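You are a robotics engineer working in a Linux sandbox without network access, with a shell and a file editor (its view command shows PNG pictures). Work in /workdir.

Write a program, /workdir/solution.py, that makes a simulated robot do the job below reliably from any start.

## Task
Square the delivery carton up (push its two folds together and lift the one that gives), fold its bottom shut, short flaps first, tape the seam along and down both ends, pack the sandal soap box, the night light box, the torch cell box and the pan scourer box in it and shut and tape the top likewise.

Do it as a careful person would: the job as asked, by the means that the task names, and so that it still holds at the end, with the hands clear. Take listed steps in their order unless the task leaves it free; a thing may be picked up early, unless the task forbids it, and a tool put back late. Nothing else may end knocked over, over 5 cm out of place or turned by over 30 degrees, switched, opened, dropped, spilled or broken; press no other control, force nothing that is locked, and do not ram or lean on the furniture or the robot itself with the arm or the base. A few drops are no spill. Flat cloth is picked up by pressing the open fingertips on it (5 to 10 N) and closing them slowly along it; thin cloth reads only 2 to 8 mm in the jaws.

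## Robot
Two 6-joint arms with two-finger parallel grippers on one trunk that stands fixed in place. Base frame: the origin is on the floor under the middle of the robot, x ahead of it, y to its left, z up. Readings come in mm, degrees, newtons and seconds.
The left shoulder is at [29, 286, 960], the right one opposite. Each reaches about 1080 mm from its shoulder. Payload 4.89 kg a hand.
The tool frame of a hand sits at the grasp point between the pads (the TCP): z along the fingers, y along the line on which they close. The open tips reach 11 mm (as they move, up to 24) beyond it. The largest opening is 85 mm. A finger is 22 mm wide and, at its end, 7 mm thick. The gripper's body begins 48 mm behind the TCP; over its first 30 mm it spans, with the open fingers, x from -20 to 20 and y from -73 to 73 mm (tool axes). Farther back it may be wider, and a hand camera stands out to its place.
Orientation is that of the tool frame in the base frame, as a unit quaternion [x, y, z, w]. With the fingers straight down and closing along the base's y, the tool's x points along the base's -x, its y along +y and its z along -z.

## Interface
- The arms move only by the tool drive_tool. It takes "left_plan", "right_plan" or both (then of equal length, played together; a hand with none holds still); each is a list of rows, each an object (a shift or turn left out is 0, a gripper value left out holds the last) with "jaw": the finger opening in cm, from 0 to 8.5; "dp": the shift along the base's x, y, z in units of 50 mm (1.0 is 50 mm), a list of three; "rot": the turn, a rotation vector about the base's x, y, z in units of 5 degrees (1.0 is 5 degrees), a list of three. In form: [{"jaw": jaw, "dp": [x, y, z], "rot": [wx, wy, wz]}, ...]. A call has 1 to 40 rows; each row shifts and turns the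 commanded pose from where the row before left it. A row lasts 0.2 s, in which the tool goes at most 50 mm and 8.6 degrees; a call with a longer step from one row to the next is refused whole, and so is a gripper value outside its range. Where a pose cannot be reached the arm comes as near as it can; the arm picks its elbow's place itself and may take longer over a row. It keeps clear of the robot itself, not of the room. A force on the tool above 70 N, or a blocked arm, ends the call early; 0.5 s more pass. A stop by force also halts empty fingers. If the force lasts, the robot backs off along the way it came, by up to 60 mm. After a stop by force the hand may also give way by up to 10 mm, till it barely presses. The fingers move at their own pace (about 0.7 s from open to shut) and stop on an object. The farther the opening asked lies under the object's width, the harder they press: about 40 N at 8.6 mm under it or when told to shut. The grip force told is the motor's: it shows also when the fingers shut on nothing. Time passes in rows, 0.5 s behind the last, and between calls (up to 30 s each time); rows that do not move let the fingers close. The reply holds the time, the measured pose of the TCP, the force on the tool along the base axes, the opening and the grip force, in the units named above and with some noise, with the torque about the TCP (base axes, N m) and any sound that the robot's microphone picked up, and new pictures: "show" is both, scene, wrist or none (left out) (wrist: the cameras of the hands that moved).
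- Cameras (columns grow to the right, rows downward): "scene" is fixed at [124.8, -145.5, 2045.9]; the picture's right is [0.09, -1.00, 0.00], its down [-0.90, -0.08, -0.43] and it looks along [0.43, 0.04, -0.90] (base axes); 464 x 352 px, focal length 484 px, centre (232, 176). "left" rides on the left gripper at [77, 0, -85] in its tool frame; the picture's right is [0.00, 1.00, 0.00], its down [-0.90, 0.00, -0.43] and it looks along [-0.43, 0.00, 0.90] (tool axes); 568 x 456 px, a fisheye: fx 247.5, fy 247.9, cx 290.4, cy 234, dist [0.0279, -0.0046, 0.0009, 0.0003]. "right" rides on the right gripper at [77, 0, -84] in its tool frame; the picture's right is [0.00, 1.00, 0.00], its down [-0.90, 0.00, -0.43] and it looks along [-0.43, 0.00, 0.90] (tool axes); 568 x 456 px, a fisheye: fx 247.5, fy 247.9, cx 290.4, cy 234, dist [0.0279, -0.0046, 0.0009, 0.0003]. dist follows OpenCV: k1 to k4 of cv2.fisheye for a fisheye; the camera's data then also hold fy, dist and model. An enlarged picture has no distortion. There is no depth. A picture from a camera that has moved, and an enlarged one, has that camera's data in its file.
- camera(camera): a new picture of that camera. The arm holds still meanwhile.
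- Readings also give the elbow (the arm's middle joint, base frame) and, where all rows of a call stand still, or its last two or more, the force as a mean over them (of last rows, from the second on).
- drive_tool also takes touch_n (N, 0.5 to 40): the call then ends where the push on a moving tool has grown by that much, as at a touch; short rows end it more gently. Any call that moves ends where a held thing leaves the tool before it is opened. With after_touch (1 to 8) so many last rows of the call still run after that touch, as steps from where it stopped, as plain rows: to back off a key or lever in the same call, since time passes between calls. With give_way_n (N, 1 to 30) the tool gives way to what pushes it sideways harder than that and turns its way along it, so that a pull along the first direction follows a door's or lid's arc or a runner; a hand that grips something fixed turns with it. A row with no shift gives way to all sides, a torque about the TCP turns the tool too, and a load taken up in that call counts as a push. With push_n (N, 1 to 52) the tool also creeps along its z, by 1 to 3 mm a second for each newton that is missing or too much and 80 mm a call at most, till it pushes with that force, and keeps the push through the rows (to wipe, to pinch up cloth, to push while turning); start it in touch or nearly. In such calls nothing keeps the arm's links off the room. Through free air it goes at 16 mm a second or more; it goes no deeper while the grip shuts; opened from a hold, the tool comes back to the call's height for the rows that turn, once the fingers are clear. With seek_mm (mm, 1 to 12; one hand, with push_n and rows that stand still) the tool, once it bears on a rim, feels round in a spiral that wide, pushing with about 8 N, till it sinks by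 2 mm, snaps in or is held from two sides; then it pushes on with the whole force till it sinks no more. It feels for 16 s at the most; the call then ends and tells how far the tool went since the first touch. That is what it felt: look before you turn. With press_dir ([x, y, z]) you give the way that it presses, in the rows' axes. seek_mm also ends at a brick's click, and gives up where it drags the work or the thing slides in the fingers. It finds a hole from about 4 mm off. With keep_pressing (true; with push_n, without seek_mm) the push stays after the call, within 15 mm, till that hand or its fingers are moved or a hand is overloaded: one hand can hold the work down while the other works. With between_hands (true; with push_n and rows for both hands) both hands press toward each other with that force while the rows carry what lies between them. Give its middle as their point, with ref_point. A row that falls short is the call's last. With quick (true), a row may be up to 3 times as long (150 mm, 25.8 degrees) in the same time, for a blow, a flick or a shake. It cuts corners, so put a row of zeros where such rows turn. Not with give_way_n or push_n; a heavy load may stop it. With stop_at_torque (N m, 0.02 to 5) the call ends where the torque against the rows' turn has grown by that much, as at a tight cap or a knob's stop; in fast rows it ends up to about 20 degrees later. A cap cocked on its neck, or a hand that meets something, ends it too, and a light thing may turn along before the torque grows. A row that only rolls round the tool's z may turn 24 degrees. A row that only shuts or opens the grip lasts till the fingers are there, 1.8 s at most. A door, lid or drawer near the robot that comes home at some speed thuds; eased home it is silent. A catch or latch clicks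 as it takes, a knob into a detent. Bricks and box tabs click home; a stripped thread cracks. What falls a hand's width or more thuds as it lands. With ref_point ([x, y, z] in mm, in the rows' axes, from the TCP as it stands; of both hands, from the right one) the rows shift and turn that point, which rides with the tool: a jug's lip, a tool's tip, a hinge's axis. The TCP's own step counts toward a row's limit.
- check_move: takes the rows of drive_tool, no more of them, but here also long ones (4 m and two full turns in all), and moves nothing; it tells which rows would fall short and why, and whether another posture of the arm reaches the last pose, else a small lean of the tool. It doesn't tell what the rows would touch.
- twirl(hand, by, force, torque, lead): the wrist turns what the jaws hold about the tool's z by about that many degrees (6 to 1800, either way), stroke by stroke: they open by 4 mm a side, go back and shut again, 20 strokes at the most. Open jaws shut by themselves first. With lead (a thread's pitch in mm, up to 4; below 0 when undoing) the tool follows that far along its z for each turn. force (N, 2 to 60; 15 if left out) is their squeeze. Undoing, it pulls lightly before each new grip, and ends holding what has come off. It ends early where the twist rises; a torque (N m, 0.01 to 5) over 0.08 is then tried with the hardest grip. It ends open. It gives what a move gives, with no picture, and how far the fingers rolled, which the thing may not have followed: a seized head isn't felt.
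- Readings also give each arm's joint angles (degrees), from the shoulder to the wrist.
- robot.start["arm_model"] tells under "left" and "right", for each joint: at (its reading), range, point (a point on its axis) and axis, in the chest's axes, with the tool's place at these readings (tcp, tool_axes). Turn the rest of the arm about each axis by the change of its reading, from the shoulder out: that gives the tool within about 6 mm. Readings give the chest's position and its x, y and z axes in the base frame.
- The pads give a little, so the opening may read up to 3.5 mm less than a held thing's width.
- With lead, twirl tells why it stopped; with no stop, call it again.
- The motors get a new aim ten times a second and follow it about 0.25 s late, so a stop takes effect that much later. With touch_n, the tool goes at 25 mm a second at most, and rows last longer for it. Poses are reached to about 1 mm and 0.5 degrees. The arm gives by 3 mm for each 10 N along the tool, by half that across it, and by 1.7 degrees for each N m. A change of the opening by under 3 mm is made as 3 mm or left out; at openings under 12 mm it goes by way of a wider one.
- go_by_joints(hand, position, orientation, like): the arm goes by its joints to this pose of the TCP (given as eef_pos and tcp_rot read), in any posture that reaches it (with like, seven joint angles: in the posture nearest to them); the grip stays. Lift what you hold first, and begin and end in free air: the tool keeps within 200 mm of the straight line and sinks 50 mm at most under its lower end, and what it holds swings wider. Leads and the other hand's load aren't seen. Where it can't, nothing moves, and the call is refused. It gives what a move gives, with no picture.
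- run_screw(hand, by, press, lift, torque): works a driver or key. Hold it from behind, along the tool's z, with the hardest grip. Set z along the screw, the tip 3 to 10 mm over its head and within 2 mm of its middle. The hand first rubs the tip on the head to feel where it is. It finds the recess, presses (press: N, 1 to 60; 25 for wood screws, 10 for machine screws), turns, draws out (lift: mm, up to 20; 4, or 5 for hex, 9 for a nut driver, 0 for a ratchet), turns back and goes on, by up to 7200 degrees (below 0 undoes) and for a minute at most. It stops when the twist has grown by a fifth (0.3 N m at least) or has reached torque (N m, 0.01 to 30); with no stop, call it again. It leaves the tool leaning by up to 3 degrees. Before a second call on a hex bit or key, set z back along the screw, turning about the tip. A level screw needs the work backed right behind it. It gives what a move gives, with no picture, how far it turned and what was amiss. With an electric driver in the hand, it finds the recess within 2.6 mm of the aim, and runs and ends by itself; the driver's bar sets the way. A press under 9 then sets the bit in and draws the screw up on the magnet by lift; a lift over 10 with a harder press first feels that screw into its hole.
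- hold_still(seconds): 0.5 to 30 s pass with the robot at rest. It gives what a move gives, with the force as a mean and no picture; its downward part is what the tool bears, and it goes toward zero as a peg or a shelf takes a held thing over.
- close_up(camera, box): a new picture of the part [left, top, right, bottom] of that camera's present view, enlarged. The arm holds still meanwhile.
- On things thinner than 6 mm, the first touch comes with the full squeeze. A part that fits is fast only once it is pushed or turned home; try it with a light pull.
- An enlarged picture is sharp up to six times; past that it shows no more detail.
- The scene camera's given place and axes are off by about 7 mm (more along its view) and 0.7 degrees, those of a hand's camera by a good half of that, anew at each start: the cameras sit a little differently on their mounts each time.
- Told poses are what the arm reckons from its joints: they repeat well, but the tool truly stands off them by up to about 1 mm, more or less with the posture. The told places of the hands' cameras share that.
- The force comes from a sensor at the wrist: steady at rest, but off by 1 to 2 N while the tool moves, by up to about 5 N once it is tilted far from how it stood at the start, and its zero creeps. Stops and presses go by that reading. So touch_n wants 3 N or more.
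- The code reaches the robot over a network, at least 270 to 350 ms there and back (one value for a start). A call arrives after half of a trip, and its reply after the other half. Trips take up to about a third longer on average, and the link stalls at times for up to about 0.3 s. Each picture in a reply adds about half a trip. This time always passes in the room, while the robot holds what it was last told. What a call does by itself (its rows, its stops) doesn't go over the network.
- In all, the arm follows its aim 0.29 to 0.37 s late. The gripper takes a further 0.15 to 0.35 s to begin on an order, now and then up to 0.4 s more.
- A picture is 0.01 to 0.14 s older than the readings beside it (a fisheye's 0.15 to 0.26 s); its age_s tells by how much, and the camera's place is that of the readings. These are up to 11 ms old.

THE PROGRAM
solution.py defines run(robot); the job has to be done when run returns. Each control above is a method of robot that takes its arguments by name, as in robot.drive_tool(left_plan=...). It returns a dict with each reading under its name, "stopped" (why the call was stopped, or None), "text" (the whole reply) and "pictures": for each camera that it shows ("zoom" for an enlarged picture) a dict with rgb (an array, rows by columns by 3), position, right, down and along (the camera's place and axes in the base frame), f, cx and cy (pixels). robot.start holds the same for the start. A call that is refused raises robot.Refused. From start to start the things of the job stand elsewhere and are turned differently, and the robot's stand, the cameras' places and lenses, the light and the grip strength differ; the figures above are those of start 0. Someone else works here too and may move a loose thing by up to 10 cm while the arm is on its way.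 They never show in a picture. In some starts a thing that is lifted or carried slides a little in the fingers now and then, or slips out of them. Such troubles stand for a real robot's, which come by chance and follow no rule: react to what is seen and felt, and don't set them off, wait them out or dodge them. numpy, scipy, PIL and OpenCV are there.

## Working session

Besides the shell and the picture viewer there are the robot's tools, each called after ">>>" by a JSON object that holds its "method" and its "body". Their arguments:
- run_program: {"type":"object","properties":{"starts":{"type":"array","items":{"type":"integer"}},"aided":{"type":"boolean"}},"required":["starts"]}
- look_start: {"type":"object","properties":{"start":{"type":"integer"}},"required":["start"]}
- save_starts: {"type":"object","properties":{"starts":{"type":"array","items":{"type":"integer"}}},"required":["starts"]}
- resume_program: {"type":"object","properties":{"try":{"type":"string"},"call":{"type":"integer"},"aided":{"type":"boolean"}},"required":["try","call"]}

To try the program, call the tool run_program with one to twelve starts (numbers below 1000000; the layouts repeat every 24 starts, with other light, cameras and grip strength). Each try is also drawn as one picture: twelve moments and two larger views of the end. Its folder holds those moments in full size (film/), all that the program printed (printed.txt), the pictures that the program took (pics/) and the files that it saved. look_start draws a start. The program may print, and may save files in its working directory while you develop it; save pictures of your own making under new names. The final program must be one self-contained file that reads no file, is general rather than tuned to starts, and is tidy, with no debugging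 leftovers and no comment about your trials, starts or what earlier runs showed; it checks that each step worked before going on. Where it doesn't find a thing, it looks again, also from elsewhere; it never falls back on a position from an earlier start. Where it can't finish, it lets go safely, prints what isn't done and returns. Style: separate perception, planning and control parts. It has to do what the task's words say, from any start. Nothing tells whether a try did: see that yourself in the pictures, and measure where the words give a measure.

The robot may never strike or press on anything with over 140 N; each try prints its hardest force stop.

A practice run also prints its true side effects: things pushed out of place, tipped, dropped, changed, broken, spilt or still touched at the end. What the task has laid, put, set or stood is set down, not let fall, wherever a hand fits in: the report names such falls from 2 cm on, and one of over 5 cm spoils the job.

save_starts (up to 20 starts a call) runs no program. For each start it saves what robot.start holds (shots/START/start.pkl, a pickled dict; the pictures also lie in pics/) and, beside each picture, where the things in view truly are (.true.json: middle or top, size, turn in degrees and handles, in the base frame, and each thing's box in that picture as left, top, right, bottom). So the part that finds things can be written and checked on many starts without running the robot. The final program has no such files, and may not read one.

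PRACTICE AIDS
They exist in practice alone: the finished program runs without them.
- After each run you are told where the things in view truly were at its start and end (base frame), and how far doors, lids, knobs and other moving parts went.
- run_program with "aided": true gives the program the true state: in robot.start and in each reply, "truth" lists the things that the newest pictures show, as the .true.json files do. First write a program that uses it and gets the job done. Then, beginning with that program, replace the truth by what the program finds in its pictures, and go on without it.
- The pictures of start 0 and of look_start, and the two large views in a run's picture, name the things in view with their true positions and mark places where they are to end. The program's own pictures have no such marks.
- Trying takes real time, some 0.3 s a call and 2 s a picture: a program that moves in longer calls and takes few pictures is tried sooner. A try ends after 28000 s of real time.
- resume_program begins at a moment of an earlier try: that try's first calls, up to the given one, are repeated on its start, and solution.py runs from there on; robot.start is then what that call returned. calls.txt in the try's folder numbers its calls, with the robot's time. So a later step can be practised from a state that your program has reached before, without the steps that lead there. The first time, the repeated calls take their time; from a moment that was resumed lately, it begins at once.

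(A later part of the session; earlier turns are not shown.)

View /workdir/tmp/m.png

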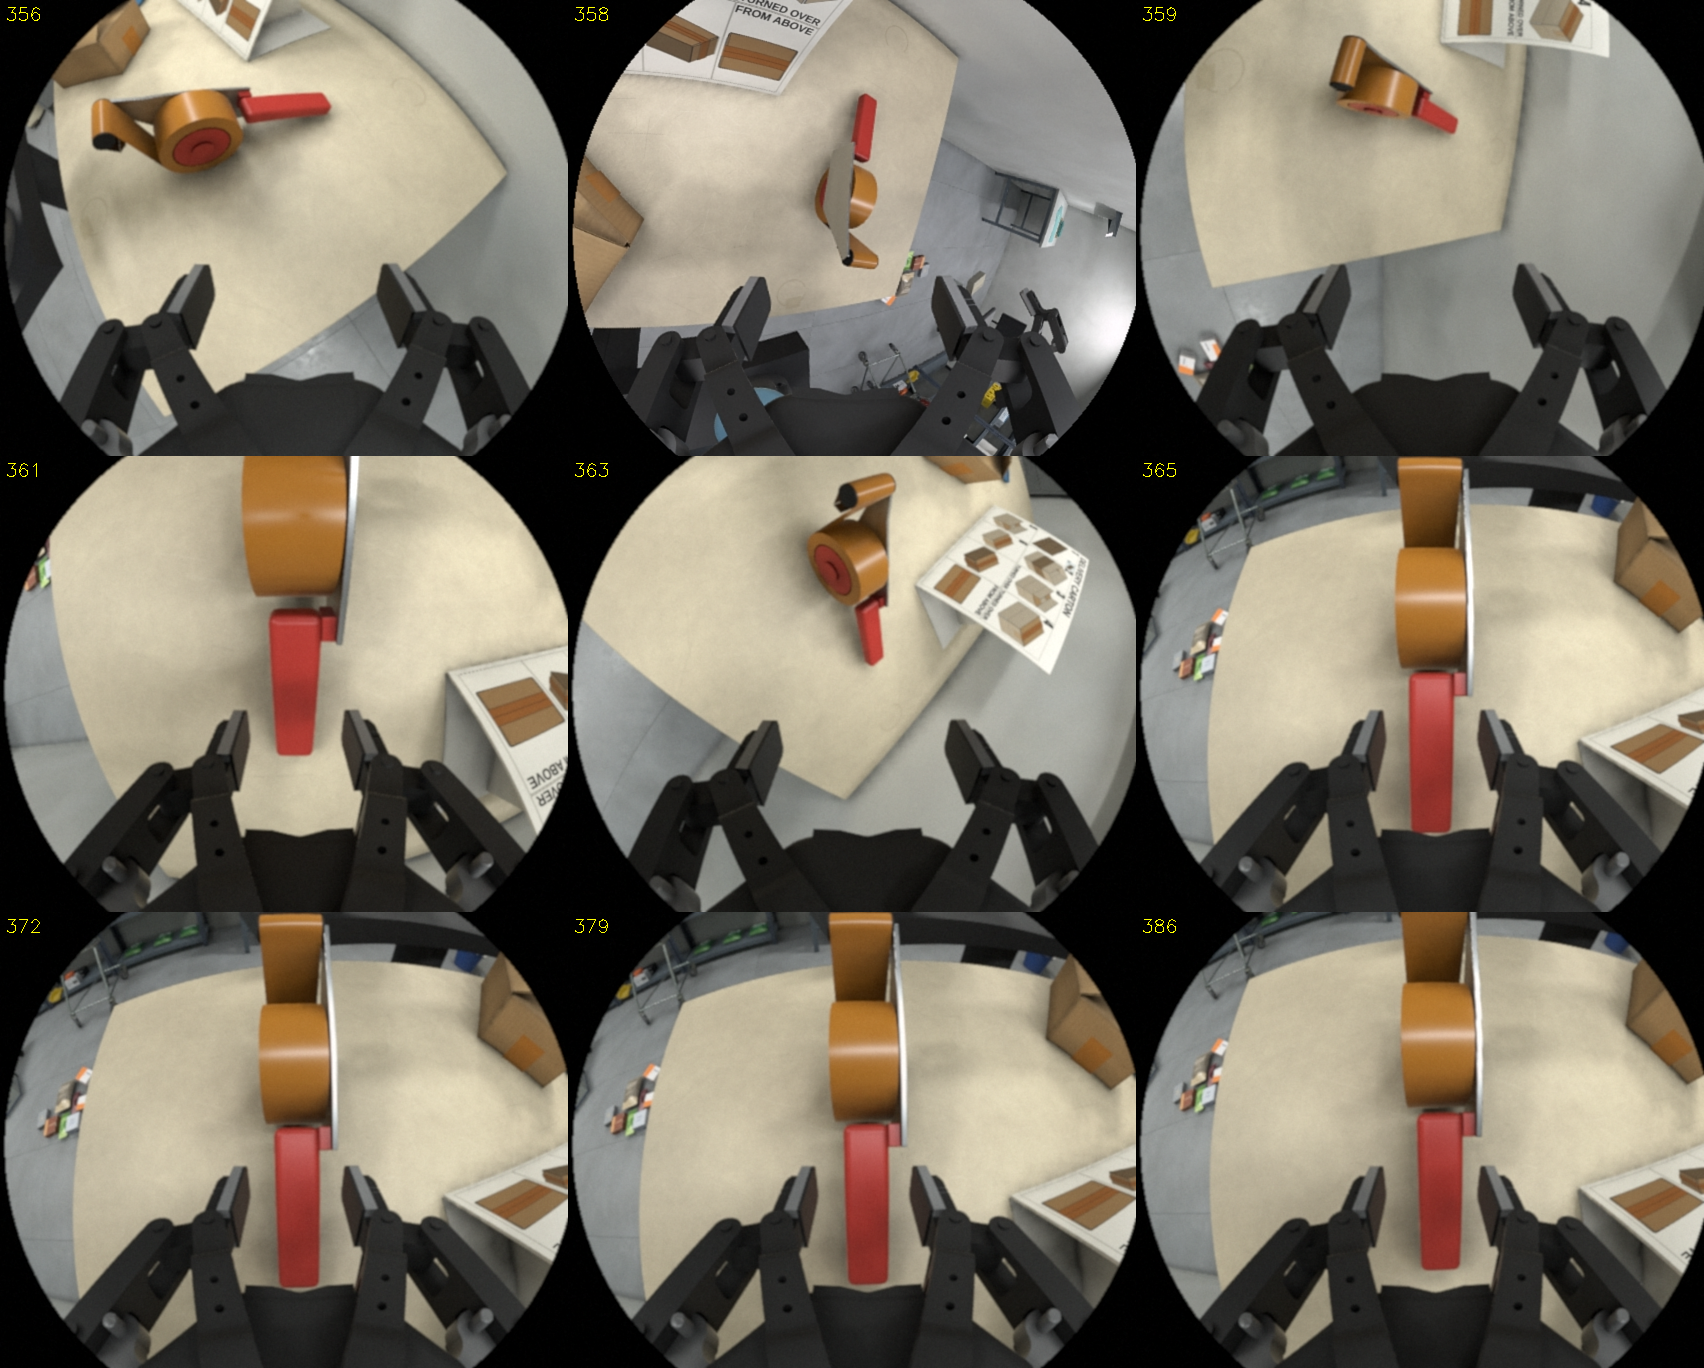

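```bash
cd /workdir && cat dev/drops.py; cat dev/tail.py; grep -n "FETCHING_GRIPS\|GUN_AXES" src/*
```

```text
# fault injection: open the jaws once with the gun, once with a box
DROP = {}
_drv = Arms._drive
def _drive(self, rows, touch):
    if not DROP:
        rnd = np.random.default_rng(int(abs(sum(self.robot.start['pictures']['scene']['position'])) * 1000))
        DROP.update(rnd=rnd, gun=int(rnd.integers(0, GUN_N)), box=int(rnd.integers(0, 9)))
    names = [f.name for f in traceback.extract_stack()]
    hand = next(iter(self.carrying), None)
    kind = 'box' if 'pack' in names else 'gun' if 'tape_seam' in names else None
    if hand in rows and kind and not touch and 'roll' not in names and 'set_jaws' not in names and 'fetch_gun' not in names:
        DROP[kind] -= 1
        if DROP[kind] == -1:
            r = int(DROP['rnd'].integers(1, len(rows[hand]) + 1)); jaw = self.jaw[hand]
            _drv(self, {h: p[:r] for h, p in rows.items()}, None)
            log('    INJECTED DROP', kind, names[-6:], r, len(rows[hand]))
            for j in (self.width(hand) + 12, self.width(hand) + 12, jaw):
                self.reply = self.robot.drive_tool(**{f'{hand}_plan': [{'jaw': j / 10}] * 2})
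            self.forget_aims()
            return f'stopped in row {r} ({hand} hand): the held thing left the tool'
    return _drv(self, rows, touch)
Arms._drive = _drive
GUN_N = 9


# ---------------- DEV TAIL ----------------
import json, time, traceback, pickle
np.set_printoptions(precision=1, suppress=True, linewidth=220)
RESUME = None
STOP_AFTER = None
_print = print
_log = None
def log(*a):
    global _log
    if _log is None: _log = open('log.txt', 'w')
    _log.write(' '.join(str(x) for x in a) + '\n'); _log.flush()
def print(*a):
    log('PRINT', *a); _print(*[str(x)[:160] for x in a])
class Proxy:
    def __init__(s, r):
        s.r, s.start, s.Refused, s.n, s.t, s.truth = r, r.start, r.Refused, (RESUME or {}).get('call', 0), 0, {}
    def __getattr__(s, name):
        def call(**kw):
            st = [f.name for f in traceback.extract_stack()[:-1]]
            where = [f for f in traceback.extract_stack()[:-1] if f.name not in ('move', '_drive', 'nudge', 'glide', 'picture', 'look', '<listcomp>', 'set_jaws', 'wait', 'roll', 'press_down')][-1]
            try: rep = getattr(s.r, name)(**kw)
            except s.Refused as e:
                log('  REFUSED', name, e); raise
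            s.n += 1
            for t in rep.get('truth') or []: s.truth[t['name']] = t
            if name in ('camera', 'close_up'):
                log(f'  {s.n} cam {kw["camera"]}'); return rep
            s.t = rep['time_s']
            hands = [h for h in HANDS if f'{h}_plan' in kw] or HANDS
            n = len(kw.get('left_plan') or kw.get('right_plan') or [])
            heard = re.findall(r'heard:.*', rep['text']) + re.findall(r'.*leant.*', rep['text'])
            log(f'  {s.n} t{s.t:.0f} {where.name}:{where.lineno} r{n}', *[f"{h[0].upper()}{np.array(rep[h + '_eef_pos'])} F{np.array(rep[h + '_ft_force'])} w{rep[h + '_width']:.0f}/{rep[h + '_finger_force']:.0f}" for h in hands], *heard, (rep['stopped'] or '')[:70], *re.findall(r'out of reach.*', rep['text']))
            if heard or rep['stopped']: open('texts.txt', 'a').write(f'--- {s.n} {[k for k in rep if not k.startswith(HANDS)]}\n{rep["text"]}\n')
            return rep
        return call
TN = {'carton': 'delivery carton', 'tape gun': 'red tape gun', 'tray': 'picking tray', 'leaflet': 'carton leaflet'}
def _truth(name):
    t = ROBOT.truth.get(TN.get(name, name))
    if t is None: return ''
    return 'TRUE %s' % np.array([*(t['handles'][0] if name == 'tape gun' else t.get('centre', t.get('top'))), t['yaw']])
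def _wrap(cls, name, after):
    old = getattr(cls, name)
    def new(self, *a, **k):
        r = old(self, *a, **k); after(self, r, *a); return r
    setattr(cls, name, new)
_wrap(Scene, '_locate', lambda s, r, th, v: log(f'    locate {th.name} {r[0].values} share {r[0].share:.2f} moved {r[1]:.1f} spread {r[0].spread}', _truth(th.name)))
_wrap(Scene, 'confirm', lambda s, r, th, v: log(f'    confirm {r} {th.place} {th.form}'))
_wrap(Scene, 'discover', lambda s, r, th, *a: log(f'    discover {th.name} {r} {th.place}', _truth(th.name)))
_wrap(Scene, 'correct_height', lambda s, r, *a: log(f'    height {s.height:.1f}', *[f'\n      {t.name} {t.place} {_truth(t.name)}' for t in s.things()]))
_wrap(Worker, 'find_place', lambda s, r, th, *a: log(f'    place for {th.name} {r}'))
_wrap(Roller, '_drive', lambda s, r, leg, *a: log(f'      roller at {leg[0][-1]} lean {leg[2][-1, 0]:.0f} want {leg[3][-1, 0]} felt {r[0]:.1f} offset {s.offset}'))
_gih = gun_in_hand
def gun_in_hand(views, tool, grip):
    g = _gih(views, tool, grip)
    log('    in hand gun', None if g is None else difference(grip, g))
    t = ROBOT.truth.get('red tape gun')
    if t and g is not None: log('      handle seen', (tool @ np.linalg.inv(g) @ [0, 0, GUN_HEIGHT, 1])[:3], 'true', t['handles'][0])
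    return g
_wrap(Scene, 'rediscover', lambda s, r, th, *a: log(f'    rediscover {th.name} {r} {th.place}', th.roll, getattr(th, 'goods', ''), _truth(th.name)))
_wrap(Scene, 'glance', lambda s, r, things, *a: r and log('    GLANCE', *[f'{t.name} {t.place} {_truth(t.name)}' for t in things]))
def _kind(c):
    sh = c.parts[0][1]
    return 'tube' if sh is tube_shape else 'standing' if callable(sh) else 'flat' if len(sh) == 8 else 'lying'
def _state(job):
    sc = job.scene; L = lambda v: None if v is None else np.asarray(v).tolist()
    return dict(order=2, call=ROBOT.n, height=sc.height, table=L(sc.table.place), kind=_kind(sc.carton),
                things=[[L(t.place), L(t.form), L(t.play)] for t in (sc.carton, sc.gun, sc.tray, sc.leaflet, *sc.boxes)],
                cams={k: [L(c.mount), L(c.table_hue)] for k, c in job.cameras.items()}, jaw=job.arms.jaw, aim={h: L(a) for h, a in job.arms.aim.items()},
                reserved={k: L(v) for k, v in job.reserved.items()}, home=L(job.gun_home),
                attrs={k: v for k, v in vars(job).items() if isinstance(v, (int, float, str, bool))})
def _table(t):
    if len(t) == 3: return np.array(t)
    P, half = map(np.array, t)
    if half[0] > half[1]: P, half = P @ turn(-90 * Z), half[::-1]
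    return place_of(P @ shift((min(half[0], 700 - half[0]) - 350) * X))
def _restore(job, S):
    sc = job.scene; sc.height = S['height']; sc.table.place = _table(S['table']); vars(job).update(S['attrs'])
    sc.carton.parts = [('card', {'tube': tube_shape, 'standing': functools.partial(standing_shape, job.rim), 'flat': tube_shape(FLAT), 'lying': lying_shape(1)}[S['kind']])]
    if 'order' not in S: S['things'][5:7] = S['things'][6:4:-1]
    for t, (p, f, pl) in zip((sc.carton, sc.gun, sc.tray, sc.leaflet, *sc.boxes), S['things']):
        t.place, t.form, t.play = None if p is None else np.array(p), np.array(f), np.array(pl)
    for k, (m, h) in S['cams'].items(): job.cameras[k].mount, job.cameras[k].table_hue = np.array(m), np.array(h)
    job.gun_home = None if S.get('home') is None else np.array(S['home'])
    job.arms.jaw.update(S['jaw']); job.reserved = {k: np.array(v) for k, v in S['reserved'].items()}
class Done(Exception): pass
_steps = Job.steps
def _dev_steps(job):
    states, out = {}, []
    if RESUME: _restore(job, RESUME)
    def wrapped(k, name, step):
        def go():
            states.setdefault(k, _state(job)); json.dump(states, open('state.json', 'w'))
            if STOP_AFTER is not None and k > STOP_AFTER: raise Done
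            log(f'== {k} {name} (call {ROBOT.n}, t {ROBOT.t:.0f})')
            step()
        return go
    return [(n, wrapped(k, n, s)) for k, (n, s) in enumerate(_steps(job))][RESUME['step'] if RESUME else 0:]
Job.steps = _dev_steps
_run = run
def run(robot):
    global ROBOT
    ROBOT = Proxy(robot)
    try: _run(ROBOT)
    except Done: log('STOPPED')
    except Exception: log(traceback.format_exc()); _print('CRASH', traceback.format_exc()[-300:])
src/30_shapes.py:97:GUN_AXES = {roll: shift(height * Z) @ turn(-pitch * Y)
src/45_scene.py:50:    rolls = tuple(GUN_AXES)
src/45_scene.py:57:        pose = GUN_AXES[roll] @ turn(roll * X) @ np.linalg.inv(GUN_AXES[0])
src/50_manoeuvres.py:230:FETCHING_GRIPS = [gun_grip(tilt, 28) for tilt in (45, 52, 65, 80, 100)]  # clear of the plate, however the gun lies
src/70_job.py:481:        fit_for_rest = [grip for grip in FETCHING_GRIPS if self.room_at_gun([grip], rest) > 0] or [TAPING_GRIP]
src/70_job.py:483:            grips = [grip for grip in FETCHING_GRIPS if keeps_off(gun, grip, PALM)] if gun.roll else fit_for_rest
src/70_job.py:526:        grip = GUN_AXES[0] @ np.linalg.inv(GUN_AXES[gun.roll]) @ self.held["right"].grip
```

```bash
cd /workdir; ls; ls src; wc -l src/*; diff -r src tmp/src_061 && echo same
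```

```text
__pycache__
dev
pics
runs
shots
solution.py
src
start0
tmp
00_head.py
10_geometry.py
20_robot.py
30_shapes.py
40_vision.py
45_scene.py
50_manoeuvres.py
55_planner.py
60_control.py
70_job.py
    18 src/00_head.py
    95 src/10_geometry.py
   111 src/20_robot.py
   100 src/30_shapes.py
   316 src/40_vision.py
   238 src/45_scene.py
   440 src/50_manoeuvres.py
   232 src/55_planner.py
   160 src/60_control.py
   768 src/70_job.py
  2478 total
same
```

```bash
cd /workdir; sed -n 195,340p src/50_manoeuvres.py
```

```text
                       "fold": both(push, flap, np.linspace(40, 95, 12)),
                       "leave": both(lambda s: np.vstack([push(s, flap, np.linspace(88, 30, 7)),
                                                          moved(push(s, flap, 30), [45 * s, 15 * s * flap, 80])]))},
                      dict(left=0, right=0), slack=45) for flap in (1, -1)]


def splaying_options(rim):
    """The long flaps are bent outward from within, to let the packing hand's camera pass."""
    def push(side, flap, angles):
        angles = column(angles)
        point, normal = on_flap(flap * side * HALF_WIDTH * Y + rim * Z, -flap * side * Y, angles, 58)
        stand_off = 9 * cosd(angles) - 5 * sind(angles)
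        return fingertip(point - stand_off * normal - 10 * side * X, leaning(28, -side * X), side * X, 0)

    return [Manoeuvre({"hover": both(lambda s: moved(push(s, flap, 0), [45 * s, -15 * s * flap, 95])),
                       "ready": both(lambda s: moved(push(s, flap, 0), [15 * s, -15 * s * flap, 35], [0, -12 * s * flap, 0])),
                       "bend": both(push, flap, np.arange(0, -46, -5)),
                       "leave": both(lambda s: np.vstack([push(s, flap, [-30, -15, 0]), moved(push(s, flap, 0), [45 * s, 0, 95])]))},
                      dict(left=0, right=0), slack=45) for flap in (1, -1)]


# ---- the tape gun ----
START_LEAN, END_LEAN = 4.0, 52.0
TAIL = 45.0  # how far the tape runs down an end wall: not quite to its middle, where the other seam's tape ends
BLADE_LEAN, CUT_TIPS = 42.0, (0, 4, 8, 12, 16)  # the blade meets the far wall at this lean; the gun is tipped on by these angles
Leg = namedtuple("Leg", "points normals leans forces")


def gun_grip(tilt, along=44):
    """The tool's pose in the gun's frame when it holds the handle, `tilt` off the handle's line."""
    return pose_of([along, 0, GUN_HEIGHT + 3], X * sind(tilt) + Z * cosd(tilt), X * cosd(tilt) - Z * sind(tilt))


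TAPING_GRIP = gun_grip(45)
DROOPED_GRIP = shift([2, 0, -3]) @ gun_grip(42.5)  # what the gun's weight makes of it
FETCHING_GRIPS = [gun_grip(tilt, 28) for tilt in (45, 52, 65, 80, 100)]  # clear of the plate, however the gun lies


def load_of(balls, grip):
    """Balls of a thing's frame in the frame of the tool that holds it at `grip`."""
    return np.column_stack([apply(np.linalg.inv(grip), balls[:, :3]), balls[:, 3]])


def gun_handling_options(grips):
    return [Manoeuvre({"hover": dict(right=moved([grip], [-25, 0, 85])), "reach": dict(right=moved([grip], 40 * Z, 0 * Z)),
                       "lift": dict(right=moved([grip], 110 * Z))}, dict(right=50)) for grip in grips]


def gun_spinning_options(grip, roll, new_grips):
    """In the base frame: the left hand takes the hanging gun by its handle's end, undoes its `roll` and gives it back."""
    end, back = pose_of([-36, 0, GUN_HEIGHT], -Z, X)[None], shift(-75 * Z)
    spun = end @ turn(-roll * Z)
    options = []
    points, spins = grid((420, 540), (0, 130), (1080, 1160)), (-roll, 360 - roll)
    for point, lean, azimuth, spin, new_grip in itertools.product(points, (0, 20), (-120, -150), spins, new_grips):
        frame = pose_of(point, leaning(lean, -Y), heading(azimuth) + Z * sind(lean))
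        phases = {"hover": dict(left=end @ back, right=grip[None]), "reach": dict(left=end),
                  "stand back": dict(right=np.array([grip, new_grip]) @ back),
                  "spin": dict(left=end @ np.array([turn(angle * Z) for angle in np.linspace(0, spin, 5)])),
                  "take": dict(right=new_grip[None]), "leave": dict(left=spun @ back)}
        options.append(Manoeuvre({name: {hand: frame @ poses for hand, poses in phase.items()} for name, phase in phases.items()},
                                 dict(left=50, right=50), swept=apply(frame, grid((80, 160, 250), (-90, 0, 90), (-60, 30, 120)))))
    return options


def keeps_off(gun, poses, balls):
    """Whether balls of the tool's frame keep clear of the gun, as it lies, at all these poses."""
    apart = np.linalg.norm(apply(poses, balls[:, :3])[..., None, :] - gun.balls[:, :3], axis=-1)
    return (apart > balls[:, 3:] + gun.balls[:, 3]).all()


def trail(gun, frames):
    return apply(frames, np.vstack(gun.bulk) * (X + Y) - ROOT * Z).reshape(-1, 3)


def gun_sliding_options(gun, target):
    """The gun is slid over the table to `target`. Where room is short it is taken steeply, from ahead or by its handle's end."""
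    frames, options = np.array([blend(np.eye(4), target, t) for t in np.linspace(0, 1, 9)]), []
    for along, tilt, cost in ((28, 45, 0), (28, 80, 0), (28, 105, 18), (-30, 45, 25), (-30, 80, 25), (-35, 28, 28)):
        grip = gun_grip(tilt, along) @ turn(180 * (tilt > 90) * Z)
        taking, = gun_handling_options([grip])
        phases = {"hover": taking.phases["hover"], "reach": taking.phases["reach"], "slide": dict(right=frames @ grip),
                  "leave": dict(right=target @ taking.phases["hover"]["right"])}
        if keeps_off(gun, grip, PALM):
            options.append(taking._replace(phases=phases, swept=trail(gun, frames[2:]), cost=cost))
    return options


def gun_raking_options(gun, azimuth):
    """Where the handle is out of reach, the fingers go down behind the tape roll and draw it about toward `azimuth`."""
    options, over_hub = [], gun.balls[np.argmax(gun.balls[:, 3]), :3] * [1, 1, 1.25]
    veers, stands = (0, 25, -25, 50, -50), itertools.product((65, 85, 105), (85, 50), (30, 45), (12, -12))
    for veer, (behind, jaw, lean, twist), far in itertools.product(veers, stands, (135, 70)):
        way = heading(azimuth + veer)
        points = over_hub - behind * way + Z * column([90, 45, 0])
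        lowering = fingertip(points, leaning(lean, -way), -way, jaw) @ turn(twist * Z)
        drawn = moved(lowering, (behind - 55 + far) * way)
        phases = {"hover": lowering[:1], "lower": lowering, "rake": drawn, "leave": moved(drawn, -30 * way, 100 * Z - 30 * way)}
        if keeps_off(gun, lowering, hand_balls(jaw)):
            options.append(Manoeuvre({name: dict(right=poses) for name, poses in phases.items()}, dict(right=jaw),
                                     swept=trail(gun, shift(way * column(np.linspace(45, far, 3)))), cost=abs(veer) / 10 + 4 * (far < 100)))
    return options


def roller_track(rim):
    """The roller's way up one end wall, along the seam and down the other, in legs.

    The long flaps end short of the walls, so each edge is a pair of steps. The roller climbs them only
    when it trails, and would lodge between them on its way down if it were pressed on there.
    """
    end, flap_end, top = HALF_LENGTH + CARD / 2, HALF_LENGTH - 5.3, rim + CARD / 2
    stations = {  # x, depth under the top, the normal's angle, the gun's lean and the force
        "press": [(end, TAIL, 0, START_LEAN, 7.5)],
        "up": [(end, 12, 0, 12, 7.5)],
        "onto": [(end, 5, 0, 14, 7.5), (end, 5, 45, 14, 8), (flap_end, 0, 35, 14, 8), (flap_end, 0, 90, 14, 5.5), (90, 0, 90, 14, 9)],
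        "near third": [(35, 0, 90, 5, 11)],
        "middle third": [(-35, 0, 90, 25, 11)],
        "far third": [(-90, 0, 90, END_LEAN, 10)],
        "over": [(-flap_end, 0, 90, END_LEAN, 9), (-flap_end, 0, 110, END_LEAN, 6), (-end, 3, 135, END_LEAN, -4),
                 (-end, 7, 180, END_LEAN, -3), (-end, 9, 180, END_LEAN, 8.5), (-end, 14, 180, END_LEAN, 8.5)],
        "half down": [(-end, 30, 180, END_LEAN, 8.5)],
        "down": [(-end, TAIL, 180, END_LEAN, 8.5)]}
    for tip in CUT_TIPS:
        stations["cut", tip] = [(-end - 0.35 * tip, TAIL - 0.2 * tip, 180, BLADE_LEAN - tip, 8.5)]
    track, last = {}, stations["press"][0]
    for name, goals in stations.items():
        rows = [last]
        for goal in goals:
            rows.append(np.linspace(last, goal, 2 + int(np.max(abs(np.subtract(goal, last)) / [20, 20, 15, 4, 20])))[1:])
            last = goal
        x, depth, angle, lean, force = np.vstack(rows).T[..., None]
        track[name] = Leg(X * x + Z * (top - depth), X * cosd(angle) + Z * sind(angle), lean, force)
    return track


def gun_poses(leg, grip, stand_off=0.0):
    """Tool poses that hold the roller `stand_off` away from a leg of its track."""
    centres = leg.points + leg.normals * (ROLLER_RADIUS + stand_off)
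    return pose_of(centres, leaning(leg.leans, X), -Y) @ shift(-GUN_ROLLER) @ grip


def tape_start_options(rim, grip):
    """The left fingers hold both long flaps down ahead of the gun, which tapes up its end wall and a third of the seam."""
    track, options = roller_track(rim), []
    start = gun_poses(track["press"], grip, 30)[:1]
    for ahead, lean, camera in itertools.product((75, 95), (20, 35), (1, -1)):
```

```bash
cd /workdir; sed -n 400,620p src/70_job.py
```

```text
        if self.expect_flaps(0, -24).max() > -12:
            raise Failed("the long flaps have sprung back")

    def shut_flaps(self):
        arms, carton = self.arms, self.scene.carton
        self.bring(folding_steps(self.rim), taping_steps(self.rim))
        long = carton.form[2:].mean()
        plan = self.approach(carton, lambda: short_folding_options(self.rim, min(153 + 3 * self.bend, 160)))
        self.bend += 1
        if arms.move(plan.phases["ready"], 15, touch=12) or arms.move(plan.phases["fold"], 8, touch=25):
            raise Failed("the short flaps do not give")
        arms.move(plan.phases["bend"], 5, touch=16)
        arms.wait(min(12 * self.bend, 30))
        arms.move(plan.phases["leave"], 20)
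        self.expect_flaps(90, long)

        plan = self.approach(carton, lambda: long_folding_options(self.rim))
        if arms.move(plan.phases["ready"], 15, touch=12) or arms.move(plan.phases["begin"], 8, touch=18):
            arms.move({hand: poses[::-1] for hand, poses in plan.phases["ready"].items()}, 15)
            raise Failed("the short flaps are in the long ones' way")
        arms.move(plan.phases["fold"], 6, touch=25)
        arms.wait(8)
        arms.move(plan.phases["leave"], 20)
        if self.expect_flaps(90, 53).min() < 35:
            raise Failed("the long flaps have sprung back")

    # ---- the tape gun ----
    def grip_gun(self, options):
        arms, gun = self.arms, self.scene.gun
        plan = self.approach(gun, options)
        if arms.move(plan.phases["reach"], 12, touch=12):
            raise Failed("the fingers met something by the tape gun")
        arms.set_jaws(right=0)
        if not 15 < arms.width("right") < 26 + 12 * abs(sind(gun.roll)):
            arms.set_jaws(right=50)
            raise Failed("the fingers missed the tape gun's handle")
        self.take("right", gun, np.linalg.inv(self.scene.pose(gun)) @ arms.aim["right"])
        self.reserved.setdefault("rest", gun.place)
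        return plan

    def pick_gun(self):
        plan = self.grip_gun(lambda: gun_handling_options([TAPING_GRIP]))
        self.arms.move(plan.phases["lift"], 15, settle=2)
        self.check_gun()

    def see_gun(self):
        """See how the gun sits in the fingers now. Returns its grip, or None."""
        self.check_hold("right")
        grip = gun_in_hand(self.look(["right"]), self.arms.measured("right"), self.held["right"].grip)
        if grip is not None:
            self.take("right", self.scene.gun, grip)
        return grip

    def check_gun(self):
        if self.see_gun() is None:
            raise Failed("the tape gun sits askew in the fingers")
        return self.held["right"].grip

    def put_gun(self):
        """Lay the gun down where it was taken from."""
        arms, gun, place = self.arms, self.scene.gun, self.reserved["rest"]
        frame = planar(place, self.scene.height)
        self.travel(dict(right=shift(110 * Z) @ frame @ self.held["right"].grip))
        self.see_gun()
        down = frame @ self.held["right"].grip
        arms.move(dict(right=moved(down[None], 110 * Z, 25 * Z)), 20, settle=2)
        arms.move(dict(right=moved(down[None], -4 * Z)), 2.5, touch=4)
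        gun.place, gun.views = np.array(place), []
        del self.reserved["rest"]
        self.release("right", 50)
        arms.nudge(20, right=90 * Z - 25 * heading(place[2]))

    def fetch_gun(self):
        """Bring a gun that has fallen back to where it lay, the right way up."""
        scene, gun = self.scene, self.scene.gun
        if "rest" not in self.reserved:
            return
        rest = self.reserved["rest"]
        if rows_between(np.eye(4), scene.way_to(gun, rest), 30) < 1 and not gun.roll:
            del self.reserved["rest"]
            return
        fit_for_rest = [grip for grip in FETCHING_GRIPS if self.room_at_gun([grip], rest) > 0] or [TAPING_GRIP]
        for tries in range(5):
            grips = [grip for grip in FETCHING_GRIPS if keeps_off(gun, grip, PALM)] if gun.roll else fit_for_rest
            if self.room_at_gun(grips, gun.place) >= 3:
                break
            self.get_at_gun(grips, may_move_carton=tries == 0)
        plan = self.grip_gun(lambda: gun_handling_options(grips))
        self.arms.move(plan.phases["lift"], 8, settle=2)
        if gun.roll:
            self.spin_gun(fit_for_rest)
        self.put_gun()

    def get_at_gun(self, grips, may_move_carton):
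        """Slide the fallen gun to where it can be lifted; failing that, move the carton off it or rake it nearer."""
        carton, gun = self.scene.carton, self.scene.gun
        with contextlib.suppress(NoPlace):
            return self.free_gun(grips, 15)
        apart = (carton.place - self.scene.pose(gun)[:3] @ [100, 0, 0, 1]) * (X + Y)
        if may_move_carton and np.linalg.norm(apart) < 280:
            with contextlib.suppress(NoPlace):
                self.carry(0, self.middle, carton.solids(), [[]], aside=380 * unit(apart) - apart)
                self.inspect(carton)
                return self.inspect(gun)
        return self.rake_gun()

    def rake_gun(self):
        arms, scene, gun = self.arms, self.scene, self.scene.gun

        def options():
            frame = scene.pose(gun)
            toward = np.linalg.inv(frame) @ REST["right"][:, 3]
            return [option for option in gun_raking_options(gun, math.degrees(math.atan2(toward[1], toward[0])))
                    if scene.room_on_table(apply(frame, option.swept)).min() > 30]

        if self.space(gun).room_for([options()], scene.pose(gun)) < 0:
            raise NoPlace("the tape gun is out of reach")
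        plan = self.approach(gun, options)
        self.fallen = gun
        arms.move(plan.phases["lower"], 10, touch=6)
        arms.nudge(5, touch=15, right=difference(plan.phases["lower"]["right"][-1], plan.phases["rake"]["right"][-1])[0])
        arms.move(plan.phases["leave"], 15)
        self.seek_fallen()

    def spin_gun(self, new_grips):
        arms, gun = self.arms, self.scene.gun
        grip = GUN_AXES[0] @ np.linalg.inv(GUN_AXES[gun.roll]) @ self.held["right"].grip
        plan, margin = self.space(gun).best(gun_spinning_options(grip, gun.roll, new_grips), np.eye(4), arms.aim)
        if margin < -6:
            raise Failed("there is no room to turn the tape gun over")
        self.travel({hand: poses[0] for hand, poses in plan.phases["hover"].items()}, plan.jaws)
        frame = arms.aim["right"] @ np.linalg.inv(grip)
        self.hand_over(plan.phases["reach"], "right", frame)
        arms.move(plan.phases["stand back"], 15)
        arms.move(plan.phases["spin"], 20, settle=2)
        gun.lie(0)
        self.hand_over(plan.phases["take"], "left", frame)
        arms.move(plan.phases["leave"], 15)

    def hand_over(self, reach, giver, frame):
        """The other hand takes the gun, whose frame is `frame`."""
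        taker, = reach
        self.arms.move(reach, 5, settle=2)
        self.arms.set_jaws(**{taker: 0})
        if not self.arms.grips(taker):
            self.arms.set_jaws(**{taker: 50})
            raise Failed("the fingers missed the tape gun's handle")
        self.release(giver, 50)
        self.take(taker, self.scene.gun, np.linalg.inv(frame) @ self.arms.aim[taker])

    def slide_gun(self, place):
        gun = self.scene.gun
        plan = self.grip_gun(lambda: gun_sliding_options(gun, self.scene.way_to(gun, place)))
        if self.arms.move(plan.phases["slide"], 5, touch=15):
            raise Failed("the tape gun does not slide")
        gun.place, gun.views = np.array(place), []
        self.release("right", 50)
        self.arms.move(plan.phases["leave"], 20)

    def free_gun(self, grips, gap):
        """Slide the gun to where the arm can take it with one of these grips and it lies `gap` clear of everything."""
        gun = self.scene.gun
        places = places_near(gun.place, 240, 20, gun.place[2] + np.arange(-45, 46, 15))
        sliding = functools.partial(gun_sliding_options, gun)
        self.slide_gun(self.find_place(gun, places, gun.bulk, [[gun_handling_options(grips)]], gap, sliding))

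    def park_gun(self, gap):
        self.free_gun([TAPING_GRIP], gap)
        former = self.reserved.pop("rest")
        if self.gun_home is None:
            self.gun_home = former

    def room_at_gun(self, grips, place):
        return self.space(self.scene.gun).room_for([gun_handling_options(grips)], planar(place, self.scene.height))

    def ready_gun(self):
        self.fetch_gun()
        if self.room_at_gun([TAPING_GRIP], self.scene.gun.place) < 3:
            self.park_gun(35)

    def return_gun(self):
        self.fetch_gun()
        if self.gun_home is not None:
            self.slide_gun(self.gun_home)
            self.reserved.clear()
            self.gun_home = None

    # ---- taping ----
    def tape_seam(self):
        if not self.strip_laid:
            self.ready_gun()
            self.bring(taping_steps(self.rim))
            unloaded_at_end = self.read_force_at_last_lean() - GUN_WEIGHT * Z
            self.pick_gun()
            self.strip_laid = self.lay_tape(unloaded_at_end) or self.failures > 0
            self.put_gun()
        if not self.strip_laid:
            raise Failed("the tape may not stick all along")
        bare = self.untaped_stretches()
        self.strip_laid = False
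        if bare:
            raise Failed("the tape is missing on " + " and ".join(bare))

    def untaped_stretches(self):
        carton = self.scene.carton
        ends = apply(self.scene.pose(carton), grid((-HALF_LENGTH, HALF_LENGTH), [0], [self.rim]))
        azimuths = carton.place[2] + np.array([0, -20, 20, -40, 40])
        views = self.view_from(290, left=(ends[0], azimuths + 180), right=(ends[1], azimuths))
        if self.scene.follow(carton, views) is None:
            self.inspect(carton)
        return untaped(views, self.scene.pose(carton), self.rim)

    def read_force_at_last_lean(self):
        """The force sensor's zero depends on how the hand is tilted."""
        over = gun_poses(roller_track(self.rim)["over"], TAPING_GRIP)[0]
        self.travel(dict(right=shift(60 * Z) @ self.scene.pose(self.scene.carton) @ over))
        self.arms.wait(0.6)
        return self.arms.force("right")

    def hold_down(self, plan, force, unloaded):
        """Press the left fingers on the carton, unless they still do."""
```

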